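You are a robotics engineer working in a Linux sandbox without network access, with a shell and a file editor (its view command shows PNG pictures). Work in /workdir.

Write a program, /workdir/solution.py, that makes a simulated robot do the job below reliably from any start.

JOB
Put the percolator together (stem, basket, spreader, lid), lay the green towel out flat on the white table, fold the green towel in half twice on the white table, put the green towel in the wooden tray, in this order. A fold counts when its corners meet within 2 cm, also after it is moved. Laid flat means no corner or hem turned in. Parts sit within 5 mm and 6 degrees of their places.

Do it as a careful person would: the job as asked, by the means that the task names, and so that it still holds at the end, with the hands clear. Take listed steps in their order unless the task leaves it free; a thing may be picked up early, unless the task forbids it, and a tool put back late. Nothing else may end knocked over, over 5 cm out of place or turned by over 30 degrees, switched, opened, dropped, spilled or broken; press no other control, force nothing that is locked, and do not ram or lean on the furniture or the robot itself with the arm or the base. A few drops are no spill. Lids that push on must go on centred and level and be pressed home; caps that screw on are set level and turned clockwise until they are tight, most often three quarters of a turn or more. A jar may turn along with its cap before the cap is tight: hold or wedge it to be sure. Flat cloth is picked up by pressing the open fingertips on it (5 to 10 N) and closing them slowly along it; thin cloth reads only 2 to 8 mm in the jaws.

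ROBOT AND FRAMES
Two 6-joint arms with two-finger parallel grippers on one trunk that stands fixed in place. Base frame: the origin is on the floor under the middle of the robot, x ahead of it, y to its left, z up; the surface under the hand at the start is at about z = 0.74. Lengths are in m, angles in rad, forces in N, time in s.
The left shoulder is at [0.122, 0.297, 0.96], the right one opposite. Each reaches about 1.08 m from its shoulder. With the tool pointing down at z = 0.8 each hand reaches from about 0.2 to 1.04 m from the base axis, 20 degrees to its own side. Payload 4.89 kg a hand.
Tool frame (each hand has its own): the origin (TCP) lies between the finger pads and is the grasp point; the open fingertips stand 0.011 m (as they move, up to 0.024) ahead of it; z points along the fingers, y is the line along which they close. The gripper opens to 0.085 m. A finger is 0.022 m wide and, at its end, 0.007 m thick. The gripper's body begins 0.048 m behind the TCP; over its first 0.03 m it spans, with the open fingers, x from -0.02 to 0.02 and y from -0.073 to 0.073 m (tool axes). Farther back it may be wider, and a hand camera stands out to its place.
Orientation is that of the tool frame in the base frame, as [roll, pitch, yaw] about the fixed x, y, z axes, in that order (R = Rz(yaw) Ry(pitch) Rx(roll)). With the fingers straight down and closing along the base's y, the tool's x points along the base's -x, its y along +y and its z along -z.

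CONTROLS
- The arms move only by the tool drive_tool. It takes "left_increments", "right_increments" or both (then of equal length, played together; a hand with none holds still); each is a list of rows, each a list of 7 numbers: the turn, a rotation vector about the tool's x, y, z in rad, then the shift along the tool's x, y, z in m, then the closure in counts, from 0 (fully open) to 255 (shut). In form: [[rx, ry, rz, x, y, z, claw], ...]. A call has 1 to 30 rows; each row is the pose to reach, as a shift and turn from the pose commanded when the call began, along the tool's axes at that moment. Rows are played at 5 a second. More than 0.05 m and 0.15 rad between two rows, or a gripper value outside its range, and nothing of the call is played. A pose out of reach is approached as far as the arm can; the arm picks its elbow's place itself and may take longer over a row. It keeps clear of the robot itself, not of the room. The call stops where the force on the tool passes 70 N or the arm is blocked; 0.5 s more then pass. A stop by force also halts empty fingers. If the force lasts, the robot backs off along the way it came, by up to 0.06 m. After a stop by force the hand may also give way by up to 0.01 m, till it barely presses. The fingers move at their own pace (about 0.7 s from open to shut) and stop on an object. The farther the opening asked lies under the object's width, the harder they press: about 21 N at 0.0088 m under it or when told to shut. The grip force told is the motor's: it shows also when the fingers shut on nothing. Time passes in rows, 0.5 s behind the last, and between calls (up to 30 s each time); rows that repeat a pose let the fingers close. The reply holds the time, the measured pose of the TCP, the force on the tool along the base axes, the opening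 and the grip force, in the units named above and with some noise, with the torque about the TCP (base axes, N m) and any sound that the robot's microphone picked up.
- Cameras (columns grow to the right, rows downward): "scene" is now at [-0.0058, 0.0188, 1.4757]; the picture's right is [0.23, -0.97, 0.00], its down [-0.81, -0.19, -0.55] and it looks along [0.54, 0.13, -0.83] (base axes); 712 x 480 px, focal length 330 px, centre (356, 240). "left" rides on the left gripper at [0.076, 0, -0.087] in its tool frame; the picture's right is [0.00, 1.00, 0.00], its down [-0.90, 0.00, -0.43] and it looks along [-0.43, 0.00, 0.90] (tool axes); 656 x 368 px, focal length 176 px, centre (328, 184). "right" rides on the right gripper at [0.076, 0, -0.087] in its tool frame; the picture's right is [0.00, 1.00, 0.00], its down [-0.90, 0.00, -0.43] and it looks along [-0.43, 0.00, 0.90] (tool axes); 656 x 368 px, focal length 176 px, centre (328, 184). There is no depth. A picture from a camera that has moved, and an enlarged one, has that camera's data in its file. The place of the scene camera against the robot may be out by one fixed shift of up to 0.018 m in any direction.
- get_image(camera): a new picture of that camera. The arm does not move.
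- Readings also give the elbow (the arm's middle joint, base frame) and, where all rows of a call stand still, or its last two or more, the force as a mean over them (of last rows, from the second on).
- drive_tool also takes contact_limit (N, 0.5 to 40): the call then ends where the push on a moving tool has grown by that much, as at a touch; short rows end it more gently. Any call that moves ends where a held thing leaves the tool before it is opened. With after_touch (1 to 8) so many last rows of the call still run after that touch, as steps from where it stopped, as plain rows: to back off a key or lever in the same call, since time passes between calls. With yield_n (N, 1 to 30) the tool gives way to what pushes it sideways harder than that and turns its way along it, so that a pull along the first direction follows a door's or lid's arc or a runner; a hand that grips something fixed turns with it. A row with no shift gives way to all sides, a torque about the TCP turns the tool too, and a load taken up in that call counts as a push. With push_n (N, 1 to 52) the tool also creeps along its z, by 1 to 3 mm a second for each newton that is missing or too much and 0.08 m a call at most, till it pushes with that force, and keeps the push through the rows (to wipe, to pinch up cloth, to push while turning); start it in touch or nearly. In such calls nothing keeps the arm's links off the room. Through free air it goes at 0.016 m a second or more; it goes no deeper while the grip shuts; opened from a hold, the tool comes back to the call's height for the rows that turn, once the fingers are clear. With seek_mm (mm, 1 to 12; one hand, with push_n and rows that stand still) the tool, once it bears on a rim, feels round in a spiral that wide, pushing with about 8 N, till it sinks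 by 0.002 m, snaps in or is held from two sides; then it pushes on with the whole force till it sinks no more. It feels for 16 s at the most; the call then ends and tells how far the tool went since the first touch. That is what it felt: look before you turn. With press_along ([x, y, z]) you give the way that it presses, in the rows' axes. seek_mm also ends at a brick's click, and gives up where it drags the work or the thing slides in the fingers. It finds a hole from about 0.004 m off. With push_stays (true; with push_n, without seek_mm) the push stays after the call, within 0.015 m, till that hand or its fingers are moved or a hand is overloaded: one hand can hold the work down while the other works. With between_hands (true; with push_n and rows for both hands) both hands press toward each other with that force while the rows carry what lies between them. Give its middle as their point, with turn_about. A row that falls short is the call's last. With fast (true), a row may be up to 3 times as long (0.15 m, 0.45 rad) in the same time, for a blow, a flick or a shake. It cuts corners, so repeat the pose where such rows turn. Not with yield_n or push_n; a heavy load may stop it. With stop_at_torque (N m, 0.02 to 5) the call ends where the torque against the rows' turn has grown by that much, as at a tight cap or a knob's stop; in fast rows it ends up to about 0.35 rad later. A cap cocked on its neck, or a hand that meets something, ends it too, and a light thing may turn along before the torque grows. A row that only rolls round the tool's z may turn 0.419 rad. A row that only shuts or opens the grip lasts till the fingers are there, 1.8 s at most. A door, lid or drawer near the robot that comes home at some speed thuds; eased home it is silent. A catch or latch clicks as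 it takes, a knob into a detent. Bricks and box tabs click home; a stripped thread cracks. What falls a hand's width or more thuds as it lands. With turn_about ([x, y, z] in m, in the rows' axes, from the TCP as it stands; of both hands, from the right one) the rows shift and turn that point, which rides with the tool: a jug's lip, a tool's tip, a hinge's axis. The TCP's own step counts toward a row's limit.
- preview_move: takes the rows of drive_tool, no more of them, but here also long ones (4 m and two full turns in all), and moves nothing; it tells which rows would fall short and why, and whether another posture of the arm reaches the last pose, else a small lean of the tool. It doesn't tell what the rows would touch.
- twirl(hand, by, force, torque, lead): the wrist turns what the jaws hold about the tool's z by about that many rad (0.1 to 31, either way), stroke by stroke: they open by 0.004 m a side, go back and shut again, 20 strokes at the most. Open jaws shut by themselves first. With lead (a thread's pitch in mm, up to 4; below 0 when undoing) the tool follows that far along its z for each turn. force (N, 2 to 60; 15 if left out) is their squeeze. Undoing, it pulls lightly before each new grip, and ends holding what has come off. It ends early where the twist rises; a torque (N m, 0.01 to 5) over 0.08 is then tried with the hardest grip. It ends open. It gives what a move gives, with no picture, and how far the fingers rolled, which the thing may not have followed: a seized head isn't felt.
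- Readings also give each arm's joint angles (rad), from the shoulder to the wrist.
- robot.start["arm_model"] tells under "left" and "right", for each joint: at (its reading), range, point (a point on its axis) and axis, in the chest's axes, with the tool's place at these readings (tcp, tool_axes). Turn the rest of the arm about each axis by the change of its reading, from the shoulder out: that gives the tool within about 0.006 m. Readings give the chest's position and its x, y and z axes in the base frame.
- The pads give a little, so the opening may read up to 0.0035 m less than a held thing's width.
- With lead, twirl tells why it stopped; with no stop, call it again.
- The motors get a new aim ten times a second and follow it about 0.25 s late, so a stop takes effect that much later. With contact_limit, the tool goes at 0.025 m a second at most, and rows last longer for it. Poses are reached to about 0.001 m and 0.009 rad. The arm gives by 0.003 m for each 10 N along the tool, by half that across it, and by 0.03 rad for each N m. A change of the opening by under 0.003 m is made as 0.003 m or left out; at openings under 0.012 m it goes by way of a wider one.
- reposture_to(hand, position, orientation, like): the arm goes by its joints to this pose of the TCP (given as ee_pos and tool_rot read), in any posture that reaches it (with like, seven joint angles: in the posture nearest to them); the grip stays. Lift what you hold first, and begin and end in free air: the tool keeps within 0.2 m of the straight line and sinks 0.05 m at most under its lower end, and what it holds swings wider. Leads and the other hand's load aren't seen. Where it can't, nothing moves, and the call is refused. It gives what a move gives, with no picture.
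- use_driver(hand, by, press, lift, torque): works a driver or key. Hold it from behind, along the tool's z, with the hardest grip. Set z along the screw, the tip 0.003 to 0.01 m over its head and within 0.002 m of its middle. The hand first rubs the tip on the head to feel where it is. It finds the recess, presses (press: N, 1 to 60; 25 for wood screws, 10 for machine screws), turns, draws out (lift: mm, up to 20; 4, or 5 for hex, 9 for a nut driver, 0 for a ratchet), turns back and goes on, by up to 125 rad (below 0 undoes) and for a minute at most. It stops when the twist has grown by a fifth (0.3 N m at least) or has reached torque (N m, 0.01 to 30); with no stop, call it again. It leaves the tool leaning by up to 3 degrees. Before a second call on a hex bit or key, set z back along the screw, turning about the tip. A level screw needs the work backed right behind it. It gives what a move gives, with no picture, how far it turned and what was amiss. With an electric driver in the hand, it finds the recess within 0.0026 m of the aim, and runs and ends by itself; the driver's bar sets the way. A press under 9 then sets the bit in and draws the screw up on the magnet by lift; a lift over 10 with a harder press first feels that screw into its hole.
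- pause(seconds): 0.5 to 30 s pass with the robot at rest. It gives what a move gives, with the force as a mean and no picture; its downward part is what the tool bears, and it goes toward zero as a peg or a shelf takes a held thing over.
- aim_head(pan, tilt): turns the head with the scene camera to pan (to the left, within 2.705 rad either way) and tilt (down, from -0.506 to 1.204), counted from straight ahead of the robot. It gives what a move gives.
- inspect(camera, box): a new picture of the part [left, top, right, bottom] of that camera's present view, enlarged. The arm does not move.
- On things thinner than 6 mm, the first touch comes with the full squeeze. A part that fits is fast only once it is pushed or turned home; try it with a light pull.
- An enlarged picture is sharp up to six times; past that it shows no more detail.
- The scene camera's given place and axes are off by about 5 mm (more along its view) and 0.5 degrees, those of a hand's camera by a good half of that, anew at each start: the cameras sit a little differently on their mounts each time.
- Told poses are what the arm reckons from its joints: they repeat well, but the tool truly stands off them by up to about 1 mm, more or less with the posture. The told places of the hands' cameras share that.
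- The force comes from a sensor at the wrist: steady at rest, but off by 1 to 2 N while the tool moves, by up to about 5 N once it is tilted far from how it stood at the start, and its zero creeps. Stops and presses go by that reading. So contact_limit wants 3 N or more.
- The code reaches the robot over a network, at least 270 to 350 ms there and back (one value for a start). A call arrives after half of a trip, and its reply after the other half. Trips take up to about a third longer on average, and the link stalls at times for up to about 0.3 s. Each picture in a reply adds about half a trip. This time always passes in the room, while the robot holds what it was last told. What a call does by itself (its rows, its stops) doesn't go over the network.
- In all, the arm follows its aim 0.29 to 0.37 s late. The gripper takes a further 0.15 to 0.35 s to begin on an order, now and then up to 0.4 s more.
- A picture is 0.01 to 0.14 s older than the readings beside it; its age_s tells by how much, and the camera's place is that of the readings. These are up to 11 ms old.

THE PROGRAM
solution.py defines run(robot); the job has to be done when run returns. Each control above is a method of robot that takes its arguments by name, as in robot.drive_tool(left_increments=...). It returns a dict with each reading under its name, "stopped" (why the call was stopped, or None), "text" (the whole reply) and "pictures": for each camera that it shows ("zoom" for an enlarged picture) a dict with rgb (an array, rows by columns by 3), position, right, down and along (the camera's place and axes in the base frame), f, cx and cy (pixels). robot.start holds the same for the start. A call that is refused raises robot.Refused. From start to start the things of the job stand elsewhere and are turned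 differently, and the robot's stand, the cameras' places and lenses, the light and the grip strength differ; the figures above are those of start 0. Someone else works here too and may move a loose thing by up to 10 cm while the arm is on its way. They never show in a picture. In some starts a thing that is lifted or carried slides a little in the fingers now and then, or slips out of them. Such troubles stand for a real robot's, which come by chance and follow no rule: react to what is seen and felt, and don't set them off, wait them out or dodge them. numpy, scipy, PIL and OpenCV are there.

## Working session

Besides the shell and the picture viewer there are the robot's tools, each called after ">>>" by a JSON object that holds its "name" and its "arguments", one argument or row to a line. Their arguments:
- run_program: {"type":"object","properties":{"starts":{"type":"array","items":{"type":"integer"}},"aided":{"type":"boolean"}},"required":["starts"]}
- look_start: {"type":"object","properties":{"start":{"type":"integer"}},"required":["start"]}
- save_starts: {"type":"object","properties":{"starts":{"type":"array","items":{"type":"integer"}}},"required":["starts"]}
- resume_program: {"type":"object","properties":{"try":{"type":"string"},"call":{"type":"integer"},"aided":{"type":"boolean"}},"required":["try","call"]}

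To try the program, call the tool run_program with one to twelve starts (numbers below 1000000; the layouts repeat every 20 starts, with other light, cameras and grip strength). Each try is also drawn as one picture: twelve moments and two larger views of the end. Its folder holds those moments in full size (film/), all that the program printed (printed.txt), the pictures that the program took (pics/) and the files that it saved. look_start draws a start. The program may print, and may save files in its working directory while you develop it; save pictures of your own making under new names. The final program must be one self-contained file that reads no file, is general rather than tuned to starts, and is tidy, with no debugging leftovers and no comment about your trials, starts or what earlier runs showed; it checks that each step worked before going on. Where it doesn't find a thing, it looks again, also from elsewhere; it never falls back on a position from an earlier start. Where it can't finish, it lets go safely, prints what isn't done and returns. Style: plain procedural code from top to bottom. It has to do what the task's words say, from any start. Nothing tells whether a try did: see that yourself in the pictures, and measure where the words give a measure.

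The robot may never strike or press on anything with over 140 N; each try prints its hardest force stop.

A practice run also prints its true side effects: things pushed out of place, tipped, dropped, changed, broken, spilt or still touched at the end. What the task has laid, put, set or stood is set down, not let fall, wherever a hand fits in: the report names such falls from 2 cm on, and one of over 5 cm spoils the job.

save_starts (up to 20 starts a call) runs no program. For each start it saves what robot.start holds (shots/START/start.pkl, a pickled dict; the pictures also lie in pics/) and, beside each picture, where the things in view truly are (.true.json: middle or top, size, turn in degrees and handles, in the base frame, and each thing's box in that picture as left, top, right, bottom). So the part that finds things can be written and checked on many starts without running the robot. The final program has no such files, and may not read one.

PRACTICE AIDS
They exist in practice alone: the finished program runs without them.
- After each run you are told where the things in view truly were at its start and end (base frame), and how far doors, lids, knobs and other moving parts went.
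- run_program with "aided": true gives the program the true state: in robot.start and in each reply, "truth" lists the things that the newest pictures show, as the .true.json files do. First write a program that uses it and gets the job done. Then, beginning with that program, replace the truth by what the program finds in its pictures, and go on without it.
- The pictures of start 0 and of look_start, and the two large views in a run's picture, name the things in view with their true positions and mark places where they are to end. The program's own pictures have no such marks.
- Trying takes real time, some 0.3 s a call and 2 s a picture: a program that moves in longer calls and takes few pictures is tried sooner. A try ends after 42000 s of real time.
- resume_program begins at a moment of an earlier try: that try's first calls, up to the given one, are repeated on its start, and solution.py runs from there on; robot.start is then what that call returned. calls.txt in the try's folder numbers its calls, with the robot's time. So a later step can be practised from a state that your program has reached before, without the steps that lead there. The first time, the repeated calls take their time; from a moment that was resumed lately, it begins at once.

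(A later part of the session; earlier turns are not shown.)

```bash
cd /workdir; wc -l src/*.py; ls dev; cat src/a_motion.py
```

```text
  252 src/a_motion.py
  259 src/b_seeing.py
  273 src/c_percolator.py
  113 src/c_stem.py
  159 src/d_cloth_seeing.py
  276 src/e_cloth_moves.py
   81 src/e_hems.py
  192 src/f_flatten.py
  227 src/g_fold.py
   50 src/z_run.py
 1882 total
base.py
big.py
build.py
close.py
cloth.py
debug.py
dims.py
e_cloth_moves_080.py
env.py
f_flatten_080.py
fake.py
flog.sh
g_fold_080.py
g_fold_old.py
l.sh
layouts.py
looks.sh
mont.py
moved.py
n_edge.py
parts.py
plan.py
r1.py
r2.py
r3.py
r3_pinch.py
r4.py
r5.py
r6.py
r6_run.py
r7.py
release_stats.py
sub.py
sumlog.py
survey.py
t.py
t1.py
t10.py
t11.py
t12.py
t13.py
t14.py
t15.py
t16.py
t17.py
t18.py
t19.py
t2.py
t20.py
t3.py
t4.py
t5.py
t6.py
t7.py
t8.py
t9.py
test_close.py
test_corners.py
test_fold.py
test_parts.py
test_plan.py
test_sheet.py
test_survey.py
test_turn.py
tlog.sh
util.py
why.py
zoom.py
"""Puts the percolator together, lays the green towel flat, folds it twice and puts it in the tray.

A hand's pose is [x, y, z, yaw, lean x, lean y]: at yaw 0 the jaws close along y and the camera stands
on the robot's side; the lean is the way and the angle that the fingertips swing from straight down.
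"""
import math
import re

import cv2
import numpy as np
from scipy.optimize import least_squares
from scipy.signal import fftconvolve
from scipy.spatial.distance import cdist
from scipy.spatial.transform import Rotation as Rot

HANDS = ('left', 'right')
SIDE = {'left': 1, 'right': -1}
TABLE = 0.74
FLIP = np.diag([-1.0, 1.0, -1.0])
UP = np.array([0.0, 0.0, 1.0])
QUARTER = math.pi / 2
CORNERS = np.array([[-1, -1], [1, -1], [1, 1], [-1, 1]])

S = {}  # the robot, its last readings, the poses last asked for, and what has been found


class Unfinished(Exception):
    """A step could not be done."""


# ---------------------------------------------------------------- geometry

def unit(v):
    return np.asarray(v, float) / max(np.linalg.norm(v), 1e-9)


def wrap(a):
    return (a + np.pi) % (2 * np.pi) - np.pi


def heading(a):
    return np.array([math.cos(a), math.sin(a)])


def bearing(v):
    return math.atan2(v[1], v[0])


def perp(v):
    return np.array([-v[1], v[0]])


def apart(a, b):
    return float(np.linalg.norm(np.asarray(a) - b))


def pose(xy, z, yaw=0.0, lean=(0.0, 0.0)):
    return np.array([xy[0], xy[1], z, yaw, lean[0], lean[1]], float)


def axes(q):
    return cv2.Rodrigues(np.array([q[5], -q[4], 0]))[0] @ cv2.Rodrigues(q[3] * UP)[0] @ FLIP


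def pose_of(position, R, near_yaw):
    sideways = np.hypot(R[0, 2], R[1, 2])
    lean = R[:2, 2] * math.atan2(sideways, -R[2, 2]) / max(sideways, 1e-9)
    level = Rot.from_rotvec([-lean[1], lean[0], 0]).as_matrix() @ R @ FLIP
    return np.array([*position, near_yaw + wrap(bearing(level[:, 0]) - near_yaw), *lean])


def shifted(q, d):
    return q + np.pad(np.asarray(d, float), (0, 6 - len(d)))


def at_height(q, z):
    return shifted(q, [0, 0, z - q[2]])


def inset(box, xy):
    """How far points lie inside a rectangle; below zero outside it."""
    u = heading(box['turn'])
    d = np.asarray(xy) - box['at']
    return np.minimum(box['size'][0] / 2 - np.abs(d @ u), box['size'][1] / 2 - np.abs(d @ perp(u)))


# ---------------------------------------------------------------- the arms' bodies

def arm_points(hand, q):
    """The arm's base, the forearm's end, the wrist's two bends, and the bearing of the arm's plane."""
    base = np.array([0.06, 0.42 * SIDE[hand], 0.96])
    z = axes(q)[:, 2]
    wrist = q[:3] - 0.242 * z
    d = wrist - base
    swing = bearing(d) + SIDE[hand] * math.asin(min(1, 0.1333 / np.hypot(d[0], d[1])))
    n = np.append(perp(heading(swing)), 0)
    bend = wrist - 0.0997 * unit(np.cross(z, n))
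    return base, bend + SIDE[hand] * 0.1333 * n, bend, wrist, swing


def body(hand, q):
    """The arm at this pose as a set of balls: their centres and radii."""
    base, end, bend, wrist, swing = arm_points(hand, q)
    n, d, far = np.append(perp(heading(swing)), 0), unit(end - base), apart(end, base)
    along = (far ** 2 + 0.425 ** 2 - 0.392 ** 2) / (2 * far)
    up = np.cross(d, n)
    elbow = base + along * d + math.sqrt(max(0.425 ** 2 - along ** 2, 0)) * up * np.sign(up[2])
    inner, p, (x, y, z) = -SIDE[hand] * n, q[:3], axes(q).T
    links = [(base + 0.138 * inner, elbow + 0.138 * inner, 0.062), (elbow + 0.138 * inner, elbow, 0.062),
             (elbow, end, 0.045), (end - 0.02 * inner, bend, 0.045), (bend, wrist, 0.045),
             (wrist - 0.02 * z, p - 0.09 * z, 0.045), (p - 0.06 * z - 0.045 * y, p - 0.06 * z + 0.045 * y, 0.028),
             (p - 0.04 * z, p + 0.01 * z, 0.016), (p - 0.11 * z, p - 0.09 * z + 0.08 * x, 0.02)]
    t = np.linspace(0, 1, 12)[:, None]
    return np.concatenate([a + t * (b - a) for a, b, _ in links]), np.repeat([r for _, _, r in links], len(t))


def room(hand, q):
    """The least of the arm's margins at this pose: to the walls, the table, the tray, the finished percolator, the chest, its own base and its joints' ends."""
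    base, end, bend, wrist, swing = arm_points(hand, q)
    centres, radii = body(hand, q)
    u = heading(S['table']['turn'])
    along_edges = (centres[:, :2] - S['table']['at']) @ np.array([u, perp(u)]).T
    walls = (S['table']['size'] / 2 + 0.005 - along_edges - radii[:, None]).min()
    near = apart(wrist[:2], base[:2]) - np.interp(q[2], [0.8, 0.95], [0.275, 0.225])
    pot = off_pot(centres, radii, 0.07, 0.165) if S.get('assembled') else 1.0
    table = min(bend[2], wrist[2]) - TABLE - 0.08
    tray = (np.hypot(np.minimum(inset(S['tray'], centres[:, :2]), 0), np.maximum(centres[:, 2] - TRAY_RIM, 0)) - radii)[radii >= 0.02].min()
    chest = (np.hypot(np.maximum(centres[24:, 0] - 0.15, 0), np.maximum(np.abs(centres[24:, 1]) - 0.17, 0)) - radii[24:]).min()
    roll = q[3] - swing + wrap(bearing((bend - wrist) @ axes(q)) - q[3] + swing)
    return min(walls, table, tray, pot, chest, near, 0.82 - apart(end, base), 0.2 * (3.05 - abs(roll)))


def off_pot(centres, radii, radius, height):
    beside, over = np.linalg.norm(centres[:, :2] - S['pot'][:2], axis=1) - radius, centres[:, 2] - S['pot'][2] - height
    return (np.hypot(np.maximum(over, 0), np.maximum(beside, 0)) - radii).min()


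def margin(poses):
    """The least room of the hands given, and of their arms to each other."""
    (a, ra), (b, rb) = [body(h, poses.get(h, S['asked'][h])) for h in HANDS]
    between = (cdist(a, b) - ra[:, None] - rb).min() - 0.008
    return min(between, *(room(h, q) for h, q in poses.items()))


def room_beside(hand, q):
    return margin({hand: q})


def within_reach(hand, q, free=room):
    """The nearest pose at the same height that leaves the arm room."""
    for r in np.arange(0, 0.4, 0.015):
        q_best = max((shifted(q, r * heading(a)) for a in np.arange(8 if r else 1) * np.pi / 4), key=lambda p: free(hand, p))
        if free(hand, q_best) >= 0.02:
            break
    return q_best


# ---------------------------------------------------------------- moving

def measured(hand):
    r = S['last']
    R = Rot.from_euler('xyz', r[hand + '_tool_rot']).as_matrix()
    return pose_of(r[hand + '_ee_pos'], R, -SIDE[hand] * r[hand + '_joint angles'][0])


def here(hand):
    return S['asked'][hand].copy()


def opening(hand):
    return S['last'][hand + '_gripper_width']


def fingertips(width):
    """How far the fingertips stand ahead of the TCP at this opening."""
    return math.sqrt(0.0572 ** 2 - (width / 2 - 0.005) ** 2) - 0.0327


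def rows_for(q0, path):
    R0 = axes(q0)
    return [[*map(float, Rot.from_matrix(R0.T @ axes(q)).as_rotvec()), *map(float, R0.T @ (q[:3] - q0[:3])),
             float(np.clip(255 * (1 - width / 0.0853), 0, 255))] for q, width in path]


def play(paths, again=3, **options):
    """Plays a list of (pose, opening) for each hand given. True if they all arrived."""
    n = max(len(path) for path in paths.values())
    paths = {h: path + path[-1:] * (n - len(path)) for h, path in paths.items()}
    for i in range(0, n, 30):
        part = {h: path[i:i + 30] for h, path in paths.items()}
        S['last'] = S['robot'].drive_tool(**{h + '_increments': rows_for(here(h), part[h]) for h in part}, **options)
        arrived = not S['last']['stopped']
        for h in part:
            q, S['width'][h] = part[h][-1][0].copy(), part[h][-1][1]
            m = measured(h)
            off, turned = apart(m[:3], q[:3]), np.abs(m[3:] - q[3:]).max()
            arrived = arrived and (off < 0.01 or 'push_n' in options) and turned < 0.06
            if S['last']['stopped'] or 'push_n' in options or off > 0.002:
                q[:3] = m[:3]
            if turned > 0.02:
                q[3:] = m[3:]
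            S['asked'][h] = q
        if not arrived:
            dbg('  stopped:', (S['last']['stopped'] or 'short ' + ' '.join(l for l in S['last']['text'].split('\n') if not l.startswith(('left_', 'right_', 'clock', 'chest', 'head', 'left joints', 'right joints'))))[:150], off, turned)
            lost = re.search(r'row (\d+) \((left|right) hand\).* left the tool', S['last']['stopped'] or '')
            if lost and again and S.get('assembled') and has_cloth(lost[2]):  # cloth has only settled in the jaws
                return play({h: path[i + int(lost[1]) - 1:] for h, path in paths.items()}, again - 1, **options)
            return False
    return True


def move(goals, width=None, step=0.045, turn=0.13, hold=0, **options):
    """Moves each hand given through its pose or poses, all hands in step. True if they arrived."""
    goals = {h: np.atleast_2d(g) for h, g in goals.items()}
    now, paths = {h: here(h) for h in goals}, {h: [] for h in goals}
    for k in range(max(len(g) for g in goals.values())):
        way = {h: g[min(k, len(g) - 1)] - now[h] for h, g in goals.items()}
        n = max(1, *(math.ceil(max(np.linalg.norm(d[:3]) / step, np.linalg.norm(d[3:]) / turn) - 1e-6) for d in way.values()))
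        for h in goals:
            paths[h] += [(now[h] + way[h] * j / n, S['width'][h] if width is None else width) for j in range(1, n + 1)]
            now[h] = now[h] + way[h]
    return play({h: path + path[-1:] * hold for h, path in paths.items()}, **options)


def travel(hand, q, over, **options):
    """Goes to a pose by way of this height at least."""
    q0 = here(hand)
    return move({hand: [at_height(q0, max(q0[2], over)), at_height(q, max(q[2], over)), q]}, **options)


def set_jaws(hand, width):
    move({hand: here(hand)}, width=width, hold=1)


def parking(hand):
    return within_reach(hand, pose((0.42, 0.45 * SIDE[hand]), 1.05, -SIDE[hand] * QUARTER / 2))


def park(hand):
    travel(hand, parking(hand), 1.0, width=0.085)


def begin(robot):
    S.update(robot=robot, last=robot.start, lens={}, mount={h: np.zeros(6) for h in HANDS})
    S['asked'] = {h: measured(h) for h in HANDS}
    S['width'] = {h: opening(h) for h in HANDS}
    for h in HANDS:
        pic, q = robot.start['pictures'][h], measured(h)
        R = axes(q)
        S['lens'][h] = dict(pic, position=R.T @ (pic['position'] - q[:3]), **{k: R.T @ pic[k] for k in ('right', 'down', 'along')})
```

```bash
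cd /workdir; cat src/e_cloth_moves.py src/e_hems.py
```

```text
# ---------------------------------------------------------------- handling cloth
# A hold tells how the cloth is carried: 'way' is the bearing along which it would be laid down, with the cloth
# trailing behind; 'hands' gives each hand's distance to the left of that line, and its yaw counted from it.

SHUT = fingertips(0)


def pointing(xy, height, yaw, lean):
    """The pose with the shut fingertips this high over a point."""
    q = pose(xy, TABLE + height, yaw, lean)
    return shifted(q, -SHUT * axes(q)[:, 2])


def reaching(hand, xy, height, yaw, most=1.3):
    """The pose with the shut fingertips this high over a point, leaning no more than the arm needs."""
    outward, best = unit(xy - np.array([0.06, 0.42 * SIDE[hand]])), (-9, None)
    for lean in np.arange(0, most + 0.01, 0.13):
        q = pointing(xy, height, yaw, lean * outward * (1 if apart(xy, [0.06, 0.42 * SIDE[hand]]) > 0.45 else -1))
        best = max(best, (room(hand, q), q), key=lambda b: b[0])
        if best[0] >= 0.025:
            break
    return best[1]


def tip(hand):
    return here(hand)[:3] + SHUT * axes(here(hand))[:, 2]


def holding(hold, middle, height, way, most=1.3):
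    """The hands' poses in a hold."""
    return {h: reaching(h, middle + beside * perp(heading(way)), height, way + yaw, most) for h, (beside, yaw) in hold['hands'].items()}


def present_hold(hands, way):
    middle = np.mean([tip(h)[:2] for h in hands], 0)
    return {'way': way, 'middle': middle, 'hands': {h: ((tip(h)[:2] - middle) @ perp(heading(way)), here(h)[3] - way) for h in hands}}


def reverse(hold):
    return dict(hold, way=hold['way'] + np.pi, hands={h: (-beside, yaw - np.pi) for h, (beside, yaw) in hold['hands'].items()})


def lay_profile(length, last):
    """Distances still to go and heights, for laying down cloth that hangs this long: it brushes the table, and is then paid out."""
    rest = (length - 0.047 - last) / 0.88
    steps = [(rest + 0.14, length + 0.02), (rest + 0.12, length), (rest + 0.06, length - 0.017), (rest, length - 0.047)]
    return steps + [(rest * t, last + 0.88 * rest * t) for t in (0.67, 0.33, 0)]


def plan_lay(holds, length, width, wish, last):
    """The best of these holds, with the way and the end point for laying cloth on the bare table, and the poses that do it.
    wish gives a further cost for the laid cloth's middle and way."""
    profile, options = lay_profile(length, last), []
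    ends = np.mgrid[0.3:0.95:0.025, -0.5:0.6:0.02].reshape(2, -1).T
    along, across = [t.reshape(-1, 1) for t in np.mgrid[0:1:9j, -0.5:0.5:7j]]
    for way in np.arange(24) * np.pi / 12:
        u = heading(way)
        sheet = across * width * perp(u)
        clear = clear_of_things(ends[:, None] + sheet + (0.035 - along * (length + 0.035)) * u).min(1)
        swept = ends[:, None] + sheet - along * profile[0][0] * u
        off = np.minimum(np.linalg.norm(swept - S['pot'][:2], axis=2) - 0.1, inset(S['table'], swept) - 0.01).min(1)
        cost = 30 * np.maximum(0, 0.025 - clear) + 30 * np.maximum(0, -off) + 2 * np.maximum(0, -clear_of_things(swept).min(1)) + wish(ends - length / 2 * u, way)
        for hold in holds:
            turn = wrap(way - hold['way'])
            options += [(cost[k] + 0.03 * abs(turn), hold, hold['way'] + turn, ends[k]) for k in np.argsort(cost)[:60:4]]
    best = (np.inf,)
    for cost, hold, way, end in sorted(options, key=lambda o: o[0]):
        if cost >= best[0]:
            break
        start, keys = end - profile[0][0] * heading(way), []
        steps = [(end - s * heading(way), height, way, 1.3 if s else 0.27) for s, height in profile]
        steps[:0] = [(hold['middle'] + t * (start - hold['middle']), profile[0][1], hold['way'] + t * (way - hold['way'])) for t in (0.2, 0.4, 0.6, 0.8)]
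        for step in steps[::-1]:
            keys.insert(0, holding(hold, *step))
            cost += 30 * max(0, 0.02 - margin(keys[0])) + (0.02 if keys[1:] else 0.5) * max(np.hypot(*q[4:]) for q in keys[0].values())
            if cost >= best[0]:
                break
        else:
            best = (cost, keys, end, way)
    return best


def bring(goals, width=0.085):
    """Takes empty hands to their poses, together or one after the other, whichever keeps them clear. True if they arrived."""
    def worst(legs):
        now, least = dict(S['asked']), 0.015
        for leg in legs:
            least = min(least, *(margin({**now, **{h: now[h] + t * (q - now[h]) for h, q in leg.items()}}) for t in np.arange(1, 8) / 8))
            now.update(leg)
        return least
    low = {h: at_height(here(h), TABLE + 0.12) for h in goals if here(h)[2] < TABLE + 0.12}
    if low:
        move(low)
    high, rest = [{h: at_height(q, max(q[2], 1.0)) for h, q in poses.items()} for poses in (goals, {h: here(h) for h in goals})]
    aside, routes = {h: parking(h) for h in goals}, [[goals], [rest, high, goals]]
    for steps in ([high, high], [aside, high, high], [aside, aside, high, high]):
        routes += [[rest] + [{h: step[h]} for h, step in zip(2 * order, steps) if h in goals] + [goals] for order in (HANDS, HANDS[::-1])]
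    route = next((legs for legs in routes if worst(legs) >= 0.015), None) or max(routes, key=worst)
    now, keys = {h: here(h) for h in goals}, []
    for leg in route:
        keys.append(now := {**now, **leg})
    return worst(route) > -0.008 and follow(keys, width=width)


def pinch(goals, width, force, floor=TABLE):
    """Presses the open fingertips on the cloth and closes them slowly along it."""
    move({h: [at_height(q, floor + 0.07), at_height(q, floor + fingertips(width) + 0.005)] for h, q in goals.items()}, width=width, step=0.03)
    move({h: here(h) for h in goals}, hold=4, push_n=min(force, 8))
    for _ in range(4):
        if play({h: [(here(h), w) for w in (*np.arange(width, 0.019, -0.0065), 0.016)] for h in goals}, push_n=force):
            break
        width = min(opening(h) for h in goals)
    for _ in range(2):
        if move({h: here(h) for h in goals}, width=0.0, push_n=force):
            break
    dbg_pinched(goals)


def has_cloth(*hands):
    return all(opening(h) > 0.0012 for h in hands)


def open_out(ways, width, height=0.002):
    """Lets go just over the table, each hand giving way so that its pleat opens toward that side."""
    play({h: [(pose(tip(h)[:2] + 0.3 * w * way, TABLE + height + fingertips(w), here(h)[3]) if np.hypot(*here(h)[4:]) < 0.02 else
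               shifted(here(h), [*(0.3 * w * way), TABLE + height + 0.002 + fingertips(w) - SHUT - tip(h)[2]]), w) for w in np.linspace(0, width, 6)] for h, way in ways.items()})
    move({h: shifted(here(h), 0.08 * UP) for h in ways})


def jaws_over(q, width):
    """For a leaning hand, the pose with the jaws this wide that keeps the lower fingertip where it is with them shut."""
    _, y, z = axes(q).T
    return shifted(q, width / 2 * y * np.sign(y[2]) + (SHUT - fingertips(width)) * z)


def slip_off(hand):
    """Opens a leaning hand, and draws its lower finger out from under the cloth."""
    play({hand: [(jaws_over(here(hand), w), w) for w in (0, 0.015, 0.03, 0.03)]})
    move({hand: [shifted(here(hand), [*(-s * unit(here(hand)[4:])), z]) for s, z in ((0.035, 0.012), (0.05, 0.08))]}, step=0.015)


def follow(keys, **options):
    return move({h: [key[h] for key in keys] for h in keys[0]}, **options)


def lay(holds, length, width, wish, last=0.008):
    """Lifts the held cloth till it hangs, carries it to a free place and lays it down. Gives the way it was laid, or None."""
    cost, keys, end, way = plan_lay(holds, length, width, wish, last)
    dbg('  lay', cost, 'end', end, 'way', way, 'margin', min(margin(key) for key in keys))
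    if follow(keys[:5], step=0.035, turn=0.1, hold=4) and has_cloth(*keys[0]):
        dbg_scene('hanging')
        if follow(keys[5:], step=0.025, turn=0.1, hold=1) and has_cloth(*keys[0]):
            dbg_scene('laid')
            return way
    return None


def put_down():
    """Lowers whatever the hands hold onto the table and lets go."""
    hands = [h for h in HANDS if S['width'][h] < 0.012]
    if hands:
        move({h: reaching(h, tip(h)[:2], 0.025 + 0.03 * (clear_of_things(tip(h)[:2]) < 0.03), here(h)[3]) for h in hands}, step=0.03)
        move({h: here(h) for h in hands}, width=0.05, hold=2)
        move({h: shifted(here(h), 0.1 * UP) for h in hands})


def stretch(hold):
    """Draws the two hands apart till the cloth between them is taut. Gives the hold as it then is."""
    def spread(span):
        return dict(hold, hands={h: (math.copysign(span / 2, beside), yaw) for h, (beside, yaw) in hold['hands'].items()})
    span = apart(tip('left')[:2], tip('right')[:2])
    spots = [(S['middle'] + [dx, 0], hold['way'] + turn) for turn in np.radians(np.arange(-90, 91, 15)) for dx in (0, -0.05, 0.05)]

    def cost(middle, way):
        steps = [(span, hold['middle'] + t * (middle - hold['middle']), hold['way'] + t * (way - hold['way'])) for t in (0.5, 1)] + [(0.53, middle, way)]
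        return abs(way - hold['way']) + apart(middle, S['middle']) + 100 * sum(max(0, 0.025 - margin(holding(spread(d), m, 0.2, w, 0.4))) for d, m, w in steps)
    middle, way = min(spots, key=lambda spot: cost(*spot))
    keys = [holding(hold, hold['middle'] + t * (middle - hold['middle']), height, hold['way'] + t * (way - hold['way']), 0.4) for t, height in ((0, 0.1), (0.5, 0.2), (1, 0.2))]
    follow(keys, step=0.03, turn=0.1, hold=2)
    dbg_scene('slack')
    move(holding(spread(0.55), middle, 0.2, way, 0.4), step=0.005, contact_limit=3)
    span = apart(tip('left')[:2], tip('right')[:2])
    dbg('  taut', span, S['last']['left_force'], S['last']['right_force'], '%.4f %.4f' % (opening('left'), opening('right')))
    dbg_scene('taut')
    return dict(spread(span - 0.012), middle=middle, way=way), span


def placed(point, stop):
    """Where a point, given in a rectangle's own axes, lies with the rectangle at [x, y, turn]."""
    return stop[:2] + np.asarray(point) @ np.array([heading(stop[2]), perp(heading(stop[2]))])


def between(stops):
    """A way through these stops, [x, y, turn] each, in short steps."""
    steps = [np.linspace(a, b, math.ceil(max(apart(a[:2], b[:2]) / 0.06, abs(a[2] - b[2]) / 0.16, 0.1)) + 1)[1:] for a, b in zip(stops, stops[1:])]
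    return np.concatenate([stops[:1], *steps])


def push_along(keys, width):
    """Presses the fingertips lightly on the cloth and takes it along through these poses. True if they got there."""
    if min(margin(key) for key in keys) < 0 or not bring({h: at_height(q, TABLE + 0.08) for h, q in keys[0].items()}, width):
        return False
    move({h: shifted(q, 0.005 * UP) for h, q in keys[0].items()}, step=0.02)
    arrived = move({h: here(h) for h in keys[0]}, hold=4, push_n=4)
    arrived = arrived and follow([{h: at_height(q, here(h)[2]) for h, q in key.items()} for key in keys[1:]], step=0.015, turn=0.08, hold=1, push_n=4)
    move({h: shifted(here(h), 0.06 * UP) for h in keys[0]})
    return arrived


def slide(box, stops, keep_in=0.04):
    """Slides flat cloth through these stops under the fingertips of both hands. True if it got there."""
    path, options = between(np.array([[*box['at'], box['turn']], *stops])), []
    for middle in np.mgrid[-0.12:0.13:0.03, -0.09:0.1:0.03].reshape(2, -1).T:
        for half in (r * heading(a) for r in (0.08, 0.1, 0.13, 0.16) for a in np.arange(16) * np.pi / 8):
            if np.all(np.abs(middle) + np.abs(half) < box['size'] / 2 - keep_in):
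                options += [(np.linalg.norm(middle) - np.linalg.norm(half) + 0.01 * abs(yaw), middle, half, yaw) for yaw in (0, -QUARTER)]
    best, level = (np.inf,), (path[:, 2].min() + path[:, 2].max()) / 2
    for cost, middle, half, yaw in sorted(options, key=lambda o: o[0]):
        keys = [{h: pose(placed(middle + SIDE[h] * half, stop), TABLE + SHUT + 0.001, stop[2] - level + SIDE[h] * yaw) for h in HANDS} for stop in path]
        for key in keys[-1:] + keys[::3] + keys[1::3] + keys[2::3]:
            if cost < best[0]:
                cost += 30 * max(0, 0.015 - margin(key), *(0.03 - inset(S['table'], q[:2]) for q in key.values())) + 5 * max(0, 0.08 + key['right'][1] - key['left'][1])
        best = min(best, (cost, keys), key=lambda b: b[0])
    cost, keys = best
    dbg('  slide', cost, path[0], *stops, 'hands', *[keys[0][h][:4] for h in HANDS])
    return push_along(keys, 0.0)


def shift(box, at, turn, keep_in=0.04):
    """Slides flat cloth to a place and turn, turning it where it has room. Gives its rectangle, or None."""
    rim = np.concatenate([rectangle(box['size'])[0][::12, :2], box['size'] / 2 * CORNERS])

    def cost(spot):
        swept = np.array([placed(rim, stop) for stop in between(np.array([[*box['at'], box['turn']], [*spot, box['turn']], [*spot, turn], [*at, turn]]))])
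        return apart(spot, box['at']) + apart(spot, at) + 30 * np.maximum(0, 0.012 - clear_of_things(swept)).max(1).sum()
    spot = min((S['middle'] * [0, 1] + d for d in np.mgrid[0.5:0.79:0.02, -0.06:0.061:0.01].reshape(2, -1).T), key=cost)
    turns = np.linspace(box['turn'], turn, 2 + (abs(turn - box['turn']) > 1.9))
    for step in turns[1:]:
        if not slide(box, [[*spot, box['turn']], [*spot, step]] + [[*at, turn]] * int(step == turns[-1]), keep_in):
            return None
        box = dict(box, at=spot, turn=step)
    return dict(box, at=np.array(at))


def other(hand):
    return HANDS[hand == 'left']


def still_there(hand, cloth, xy):
    """Whether the cloth under the hand still lies as it did in the map."""
    now = dye_map([picture(hand, np.append(xy, TABLE), 0.1)])
    patch = xy + np.mgrid[-0.06:0.06:41j, -0.06:0.06:41j].T
    seen = (dye_at(now, patch, 'known') > 0.99) & (dye_at(cloth, patch, 'known') > 0.99)
    new = dye_at(now, patch)[seen]
    alike = max((new * old).sum() / (0.5 * (new * new + old * old).sum() + 1e-6) for old in (dye_at(cloth, patch + d)[seen] for d in 0.003 * np.mgrid[-1:2, -1:2].reshape(2, -1).T))
    dbg('  still there', alike, seen.mean())
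    return alike > 0.75


def take_hold(poses, cloth=None, pinches=((0.045, 7), (0.06, 10))):
    """Pinches at these poses; with a map, only if the cloth still lies so. True if the hands then hold cloth."""
    for width, force in pinches:
        if not bring({h: at_height(q, TABLE + 0.11) for h, q in poses.items()}):
            return False
        if cloth and not all(still_there(h, cloth, q[:2]) for h, q in poses.items()):
            return False
        pinch(poses, width, force)
        move({h: shifted(here(h), 0.012 * UP) for h in poses})
        dbg_pinched(poses)
        poses, cloth = {h: q for h, q in poses.items() if not has_cloth(h)}, None
        if not poses:
            return True
        move({h: here(h) for h in poses}, width=width, hold=1)
    return False


# ---------------------------------------------------------------- holding an edge by its faces
# A pinch holds a pleat, which seldom opens well when it is let go; an edge that lies flat between the pads does.
# A step gives each hand's pose and opening.

def edge_pose(side, xy, height, inward, lean=0.8, roll=0.0):
    """The pose for holding an edge, with the fingers pointing across it and the camera on this side of them (1 for left)."""
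    return pointing(xy, height, bearing(inward) - side * (QUARTER - roll), lean * inward)


def easy_edge_pose(hand, xy, height, inward, lean):
    """The pose for holding an edge with the lean nearest to this one that leaves the arm room."""
    poses = [edge_pose(SIDE[hand], xy, height, inward, t) for t in np.arange(-0.3, 1.0, 0.05)]
    return max(poses, key=lambda q: min(room(hand, q), 0.02) - 0.005 * abs(q[4:] @ inward - lean))


def tracing(hand, start, run, inward, held, grip):
    """The steps by which the other hand, holding an edge at this pose next to the point start, raises it, and this hand gets astride
    the edge, runs along it and shuts. grip tells how far along this hand goes in, and how far along, in and up the other one goes."""
    (entry, give, ahead, height), along, end = grip, unit(run), np.linalg.norm(run)
    raised = pointing(start + give * along + ahead * inward, height, held[3], held[4:] - max(0, held[4:] @ inward + 0.15) * inward)
    low = pointing((held[:3] + SHUT * axes(held)[:, 2])[:2], 0.02, held[3], held[4:])
    return [{hand: (jaws_over(edge_pose(np.sign(perp(inward) @ run), start + min(s, end) * along + deep * inward, 0.009 + 0.005 * roll, inward, roll=roll), w), w),
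             other(hand): (shifted(low + up * (raised - low), 0.03 * up * (1 - up) * UP), 0.0)}
            for s, deep, roll, w, up in ((entry, -0.04, 0.8, 0.085, 1), (entry, 0.026, 0.8, 0.085, 1), (entry + 0.035, 0.026, 0.5, 0.06, 1),
                                         (entry + 0.08, 0.023, 0.15, 0.04, 0.5), (entry + 0.12, 0.021, 0, 0.025, 0), (end, 0.021, 0, 0.02, 0), (end, 0.021, 0, 0.0, 0))]


def room_for(steps):
    return min(room(h, q) for step in steps for h, (q, _) in step.items())


def play_steps(steps):
    """Goes slowly through these steps. True if the hands arrived."""
    now, paths = {h: (here(h), S['width'][h]) for h in steps[0]}, {h: [] for h in steps[0]}
    for step in steps:
        n = math.ceil(max(max(apart(step[h][0][:3], q[:3]) / 0.018, apart(step[h][0][3:], q[3:]) / 0.11, abs(step[h][1] - w) / 0.008, 1) for h, (q, w) in now.items()))
        for h, (q, w) in now.items():
            paths[h] += [(q + t * (step[h][0] - q), w + t * (step[h][1] - w)) for t in np.arange(1, n + 1) / n]
        now = step
    return play({h: path + path[-1:] for h, path in paths.items()})


def waiting(hand, steps):
    """Where a hand waits before it traces an edge."""
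    return shifted(steps[0][hand][0], [0.01, 0.11 * SIDE[hand], 0.06])


def trace(hand, steps):
    """Plays the steps of tracing. True if both hands then hold the edge."""
    arrived = play_steps([{**steps[0], hand: ((here(hand) + steps[0][hand][0]) / 2, 0.085)}] + steps[:-1]) and play_steps(steps[-1:])
    dbg_pinched(HANDS)
    dbg_snap(hand, 'traced')
    return arrived and has_cloth(*HANDS)


def hem_taking(corners):
    """For the near hem of a towel with these corners: the pose for pinching its left end, and the steps for tracing it to the right and back."""
    along = unit(corners[0] - corners[3])
    start, inward = corners[3] + 0.046 * along, perp(along)
    first = max((pointing(corners[3] + 0.034 * along + 0.012 * inward, 0.005, bearing(inward) + yaw, (0, 0)) for yaw in (-np.pi, np.pi)), key=lambda q: room('left', q))
    there = tracing('right', start, 0.22 * along, inward, shifted(first, 0.012 * along), (0.004, 0.004, 0.028, 0.08))
    return first, there, tracing('left', start + 0.22 * along, -0.235 * along, inward, there[-1]['right'][0], (0.042, 0.015, 0.028, 0.055))


def take_hem(cloth, corners):
    """Gets both ends of the near hem flat between the pads. True if they are held."""
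    first, there, back = hem_taking(corners)
    if not (bring({'left': shifted(first, 0.09 * UP), 'right': waiting('right', there)}) and take_hold({'left': first}, cloth) and trace('right', there)):
        return False
    move({'left': at_height(here('left'), first[2] + 0.004)})
    open_out({'left': unit(corners[3] - corners[0])}, 0.045)
    return move({'left': waiting('left', back)}, width=0.085) and trace('left', back)


def let_slip(way):
    """Opens both hands, and lets the edge slide out of them onto the table as they go on this way."""
    inward = -perp(unit(tip('left')[:2] - tip('right')[:2]))
    play_steps([{h: (easy_edge_pose(h, tip(h)[:2] + s * way, height, inward, here(h)[4:] @ inward), 0.025) for h in HANDS}
                for s, height in ((-0.008, 0.018), (-0.008, 0.018), (0.04, 0.022), (0.045, 0.09))])
```

```bash
cd /workdir; cat src/f_flatten.py src/z_run.py
```

```text
# ---------------------------------------------------------------- laying the towel flat

INSET_ALONG, INSET_ACROSS = 0.032, 0.011  # where a corner is pinched: along one hem, and in from it
DRAG = 0.15  # how far the towel is drawn toward the robot before the first fold


def room_at_hem(corners):
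    """The least room for taking the near hem of a towel with these corners, and for laying it down at the far one."""
    first, there, back = hem_taking(corners)
    u = unit(corners[1] - corners[0])
    ends = [{h: (edge_pose(SIDE[h], corners[i] - s * u, 0.02, u, lean), 0) for h, i in zip(HANDS, ends)} for ends, s, lean in (((3, 0), DRAG - 0.02, -0.1), ((2, 1), DRAG, 0.25))]
    return min(room('left', first) + 0.01, room_for([there[0], there[3], there[-1], back[0], back[3], back[-1], *ends]), room_round(corners))


def room_round(corners):
    return clear_of_things(np.linspace(corners, np.roll(corners, 1, 0), 8)).min() - 0.01


def find_work_place():
    """Notes the middle of the bare lane between the board and the tray, and the spot where the flat towel is handled best."""
    edges = [S[k]['at'][1] - side * np.abs(heading(S[k]['turn'])[::-1]) @ S[k]['size'] / 2 for k, side in (('board', 1), ('tray', -1))]
    S['middle'] = np.array([max(0.55, S['table']['at'][0] - 0.15), np.mean(edges)])
    spots = np.mgrid[0.7:0.81:0.015, -0.09:0.05:0.015].reshape(2, -1).T + [0, S['middle'][1]]
    S['spot'] = max(spots, key=lambda spot: room_at_hem(spot + CORNERS * [LONG, SHORT] / 2))


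def look_at_towel(near, height=0.002):
    """The dye map from both hands' cameras, side by side over the towel, which is first looked for near this point."""
    z, radius = 1.1, 0.22
    for _ in range(4):
        spots = {h: np.array([near[0], S['middle'][1] + SIDE[h] * 0.12]) for h in HANDS}
        bring({h: camera_over(h, spots[h], z, SIDE[h] * QUARTER) for h in HANDS})
        cloth = dye_map([picture(h, np.append(spots[h] + [0, SIDE[h] * 0.04], TABLE), radius) for h in HANDS], TABLE + height)
        if len(cloth['points']) < 1500:
            near, z, radius = S['middle'], 1.2, 0.5
        elif z > 1.1 or abs(cloth['points'][:, 0].mean() - near[0]) > 0.1:
            near, z, radius = cloth['points'].mean(0), 1.1, 0.22
        else:
            return cloth
    raise Unfinished('the towel was not found on the table')


def corner_pinches(hand, corner, held):
    """The poses for pinching a corner so that it can hang by this hem: the jaws close along the other one."""
    along, across = corner['hems'][1 - held], corner['hems'][held]
    xy = corner['at'] + INSET_ALONG * along + INSET_ACROSS * across
    yaws = wrap(bearing(along) + QUARTER * np.array([-1, 1]))
    return [reaching(hand, xy, 0.005, yaw, 0.14) for yaw in yaws]


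def fit_for(poses):
    """How well these pinching poses can be reached: zero at best."""
    clear = min(clear_of_things(q[:2]) for q in poses.values())
    return 20 * min(0, margin(poses) - 0.015) + 10 * np.clip(clear - 0.035, -0.03, 0) - 0.02 * sum(abs(q[3] - SIDE[h] * 0.5) for h, q in poses.items())


def trail_out(hand, way):
    """Lets the towel hang from one hand, and draws it out on the table for the other one."""
    base = np.array([0.06, -0.42 * SIDE[hand]])

    def wish(middles, way):
        far = [np.linalg.norm(middles + s * heading(way) - base, axis=1) for s in (-0.25, 0.0)]
        return 10 * np.maximum(0, np.maximum(*far) - 0.82) + 10 * np.maximum(0, 0.36 - far[0]) + 0.3 * (1 - SIDE[hand] * math.sin(way))
    return lay([present_hold([hand], way)], 0.5, 0.2, wish, 0.015)


def in_the_middle(middles, way):
    return 0.5 * np.linalg.norm(middles - S['middle'], axis=1) + 0.1 * abs(math.sin(way)) + 0.1 * math.cos(way) + 0.1


def hang_out(outward):
    """With a corner in each hand, draws the towel taut and lays it down. outward gives each hand's yaw counted
    from its corner's point. Gives the way that it was laid, or None."""
    line = unit(tip('left')[:2] - tip('right')[:2])
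    hold = present_hold(HANDS, bearing(line) - QUARTER)
    hold['hands'] = {h: (beside, yaw + np.clip(wrap(bearing(SIDE[h] * line) + outward[h] - here(h)[3]), -0.8, 0.8)) for h, (beside, yaw) in hold['hands'].items()}
    hold, span = stretch(hold)
    if not has_cloth(*HANDS):
        return None
    return lay([hold, reverse(hold)], (LONG if span < 0.32 else SHORT) - 0.045, span + 0.03, in_the_middle)


def open_by_corners(cloth, corners):
    """Takes the towel hand over hand. Drawn out by any point, it trails a corner; laid down by these two, it trails that corner's neighbours.
    Gives the way that it was last laid, or None."""
    corners = corners[:3] + [far_tip(cloth, S['middle'] + 0.5 * heading(a)) for a in np.arange(4) * QUARTER]
    tries = [(h, c, q) for h in HANDS for c in corners for held in (0, 1) for q in corner_pinches(h, c, held)]
    hand, corner, q = max(tries, key=lambda t: t[1]['score'] + fit_for({t[0]: t[2]}) + 0.05 * SIDE[t[0]] * (t[2][1] - S['middle'][1]))
    park(other(hand))
    outward = {hand: q[3] - bearing(-sum(corner['hems']))}
    way = trail_out(hand, bearing(-sum(corner['hems']))) if take_hold({hand: q}) else None
    for last in (False, True):
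        if way is None:
            return None
        held, hand = tip(hand)[:2], other(hand)
        spot = (held + tip(hand)[:2]) / 2 - 0.16 * heading(way) if last else held - 0.36 * heading(way)
        if last:
            open_out({hand: heading(way)}, 0.045)
        bring({hand: camera_over(hand, spot, 1.1, SIDE[hand] * QUARTER, room_beside)})
        cloth = dye_map([picture(hand, np.append(spot, TABLE), 0.24)])
        if len(cloth['points']) < 500:
            return None
        end = far_tip(cloth, spot + 2 * heading(way) if last else held)
        corners = [c for c in find_corners(cloth) if apart(c['at'], end['at']) < 0.025 or last and (held - c['at']) @ heading(way) > 0.1 and apart(c['at'], held) > 0.19]
        dbg_corners(cloth, corners + [end])
        tries = [(c, q) for c in corners + [end] for q in corner_pinches(hand, c, int(np.argmax(c['hems'] @ (held - c['at']))))]
        corner, q = max(tries, key=lambda t: t[0]['score'] + fit_for({hand: t[1]}))
        outward[hand] = q[3] - bearing(-sum(corner['hems']))
        way = hang_out(outward) if take_hold({hand: q}) else None
    if way is not None:
        open_out({h: heading(way) for h in HANDS}, 0.045)
    return way


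def spread_out(cloth):
    """Lays the towel down anew, by the corners of a hem if one lies open. Gives the way that it was laid, or None."""
    corners, tries = find_corners(cloth), []
    dbg_corners(cloth, corners)
    for a, b, size in open_hems(corners):
        for ends in (HANDS, HANDS[::-1]):
            tries += [(min(a['score'], b['score']) + fit_for(dict(zip(ends, (qa, qb)))), dict(zip(ends, (qa, qb))), size, bearing(b['at'] - a['at']) - QUARTER)
                      for qa in corner_pinches(ends[0], a, 0) for qb in corner_pinches(ends[1], b, 1)]
    worth, poses, size, way = max(tries, key=lambda t: t[0], default=(0, 0, 0, 0))
    dbg('  by hem', worth, size, way)
    if worth < 0.5 or cloth['spread'] < 0.58:
        return open_by_corners(cloth, corners)
    if not take_hold(poses, cloth):
        return None
    hold = present_hold(HANDS, way)
    hold['hands'] = {h: (math.copysign(size / 2 - INSET_ACROSS - 0.006, beside), np.pi * (yaw // np.pi) + QUARTER) for h, (beside, yaw) in hold['hands'].items()}
    way = lay([hold], LONG + SHORT - size - 0.048, size, in_the_middle)
    if way is not None:
        open_out({h: heading(way) for h in HANDS}, 0.045)
    return way


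def comb(sheet, way, overhang):
    """Slides the hem that faces this way out over the table's edge and back, which opens what is turned under."""
    side = round((way - sheet['turn']) / QUARTER)
    turn = sheet['turn'] + wrap(S['table']['turn'] + np.pi - sheet['turn'] - side * QUARTER)
    edge = S['middle'] - [inset(dict(S['table'], size=[TABLE_SIZE[0], 9]), S['middle']), 0]
    out = edge + [sheet['size'][side % 2] / 2 - overhang, 0]
    if abs(turn - sheet['turn']) > 0.3:
        sheet = shift(sheet, S['middle'], turn, 0.05)
    if sheet:
        slide(sheet, [[*S['middle'], turn], [*out, turn], [*S['middle'], turn]], 0.045)


def smooth(sheet):
    """Strokes each corner outward, so that a tip that is turned over or stands up is laid down."""
    corners = sheet['rim'][:, 0]
    for i, corner in enumerate(corners):
        out = unit(unit(corner - corners[i - 1]) + unit(corner - corners[i - 3]))
        yaws = wrap(bearing(out) + QUARTER * np.array([-1, 1]))
        hand, yaw = max(((h, yaw) for h in HANDS for yaw in yaws), key=lambda t: min(room(t[0], pose(corner, TABLE + SHUT, t[1])), 0.05) + 0.02 * SIDE[t[0]] * out[1] - 0.002 * abs(t[1]))
        stroke = [(-0.045, 0.02), (-0.04, 0.003), (0.02, 0.003), (0.02, 0.05)]
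        if sheet['flaws'][i, 0] > 1:
            stroke[:0] = [(-0.055, 0.02), (-0.05, 0.003), (-0.02, 0.003), (-0.005, 0.008), (0.015, 0.008), (0.015, 0.03)]
        keys = [reaching(hand, corner + s * out, height, yaw, 0.14) for s, height in stroke]
        if min(room_beside(hand, q) for q in keys) < 0.03:
            park(other(hand))
        if min(room_beside(hand, q) for q in keys) > 0 and clear_of_things(corner + 0.02 * out) > 0.02 and bring({hand: at_height(keys[0], TABLE + 0.08)}, 0.0):
            move({hand: keys}, step=0.012)
            dbg_scene('smoothed')


def lay_flat():
    """Works on the towel till it lies flat with nothing turned in. Gives its map and its rectangle."""
    laid, combed, smoothed = None, 0, False
    for _ in range(18):
        cloth = look_at_towel()
        dbg('LOOK', _, '#%d' % S['n'], 'spread', cloth['spread'])
        sheet = fit_sheet(cloth)
        flaws = sheet['flaws'] * (sheet['flaws'] > 1)
        if cloth['spread'] < (0.88 if laid is None else 0.7) or (smoothed and combed > 2 and flaws.any()):
            laid, combed, smoothed = spread_out(cloth), 0, False
            put_down()
        elif laid is not None:
            comb(sheet, laid, 0.06 if cloth['spread'] > 0.9 else 0.13)
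            laid, combed = None, 1
        elif not smoothed:
            smooth(sheet)
            smoothed = True
        elif flaws.any():
            ways = sheet['turn'] + QUARTER * np.arange(-1, 3)
            comb(sheet, ways[np.argmax(flaws.sum(1) + np.roll(flaws[:, 0], -1) - 0.3 * np.cos(ways))], 0.06)
            combed, smoothed = combed + 1, False
        else:
            return cloth, sheet
    raise Unfinished('the towel does not lie flat')


# ---------------------------------------------------------------- the job

def do_towel(to_do):
    """Lays the towel flat, folds it twice and puts it away; where a step turns out badly, it starts over."""
    steps = list(to_do)
    find_work_place()
    for tries in range(4):
        if tries:
            to_do[:] = steps
            put_down()
            fetch_from_tray()
        cloth, sheet = lay_flat()
        dbg_towel('FLAT')
        to_do.pop(0)
        pack = first_fold(cloth, sheet)
        pack = pack and second_fold(pack)
        if pack:
            to_do.pop(0)
            if put_away(pack):
                to_do.pop(0)
                return
    raise Unfinished('the towel did not stay evenly folded')


def stand_clear():
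    """Puts down any cloth that is still held, and takes both hands away."""
    try:
        if S.get('assembled'):
            put_down()
        bring({h: parking(h) for h in HANDS})
    except S['robot'].Refused as trouble:
        print(f'The hands could not be taken away: {trouble}')


def run(robot):
    to_do = ['put the percolator together', 'lay the towel flat', 'fold the towel twice', 'put the towel in the tray']
    begin(robot)
    try:
        survey()
        park('right')
        assemble()
        to_do.pop(0)
        do_towel(to_do)
        print('The job is done.')
    except (Unfinished, robot.Refused) as trouble:
        print(f'Stopped, because {trouble}. Not done: {", ".join(to_do)}.')
    stand_clear()
    dbg('END', to_do)
```

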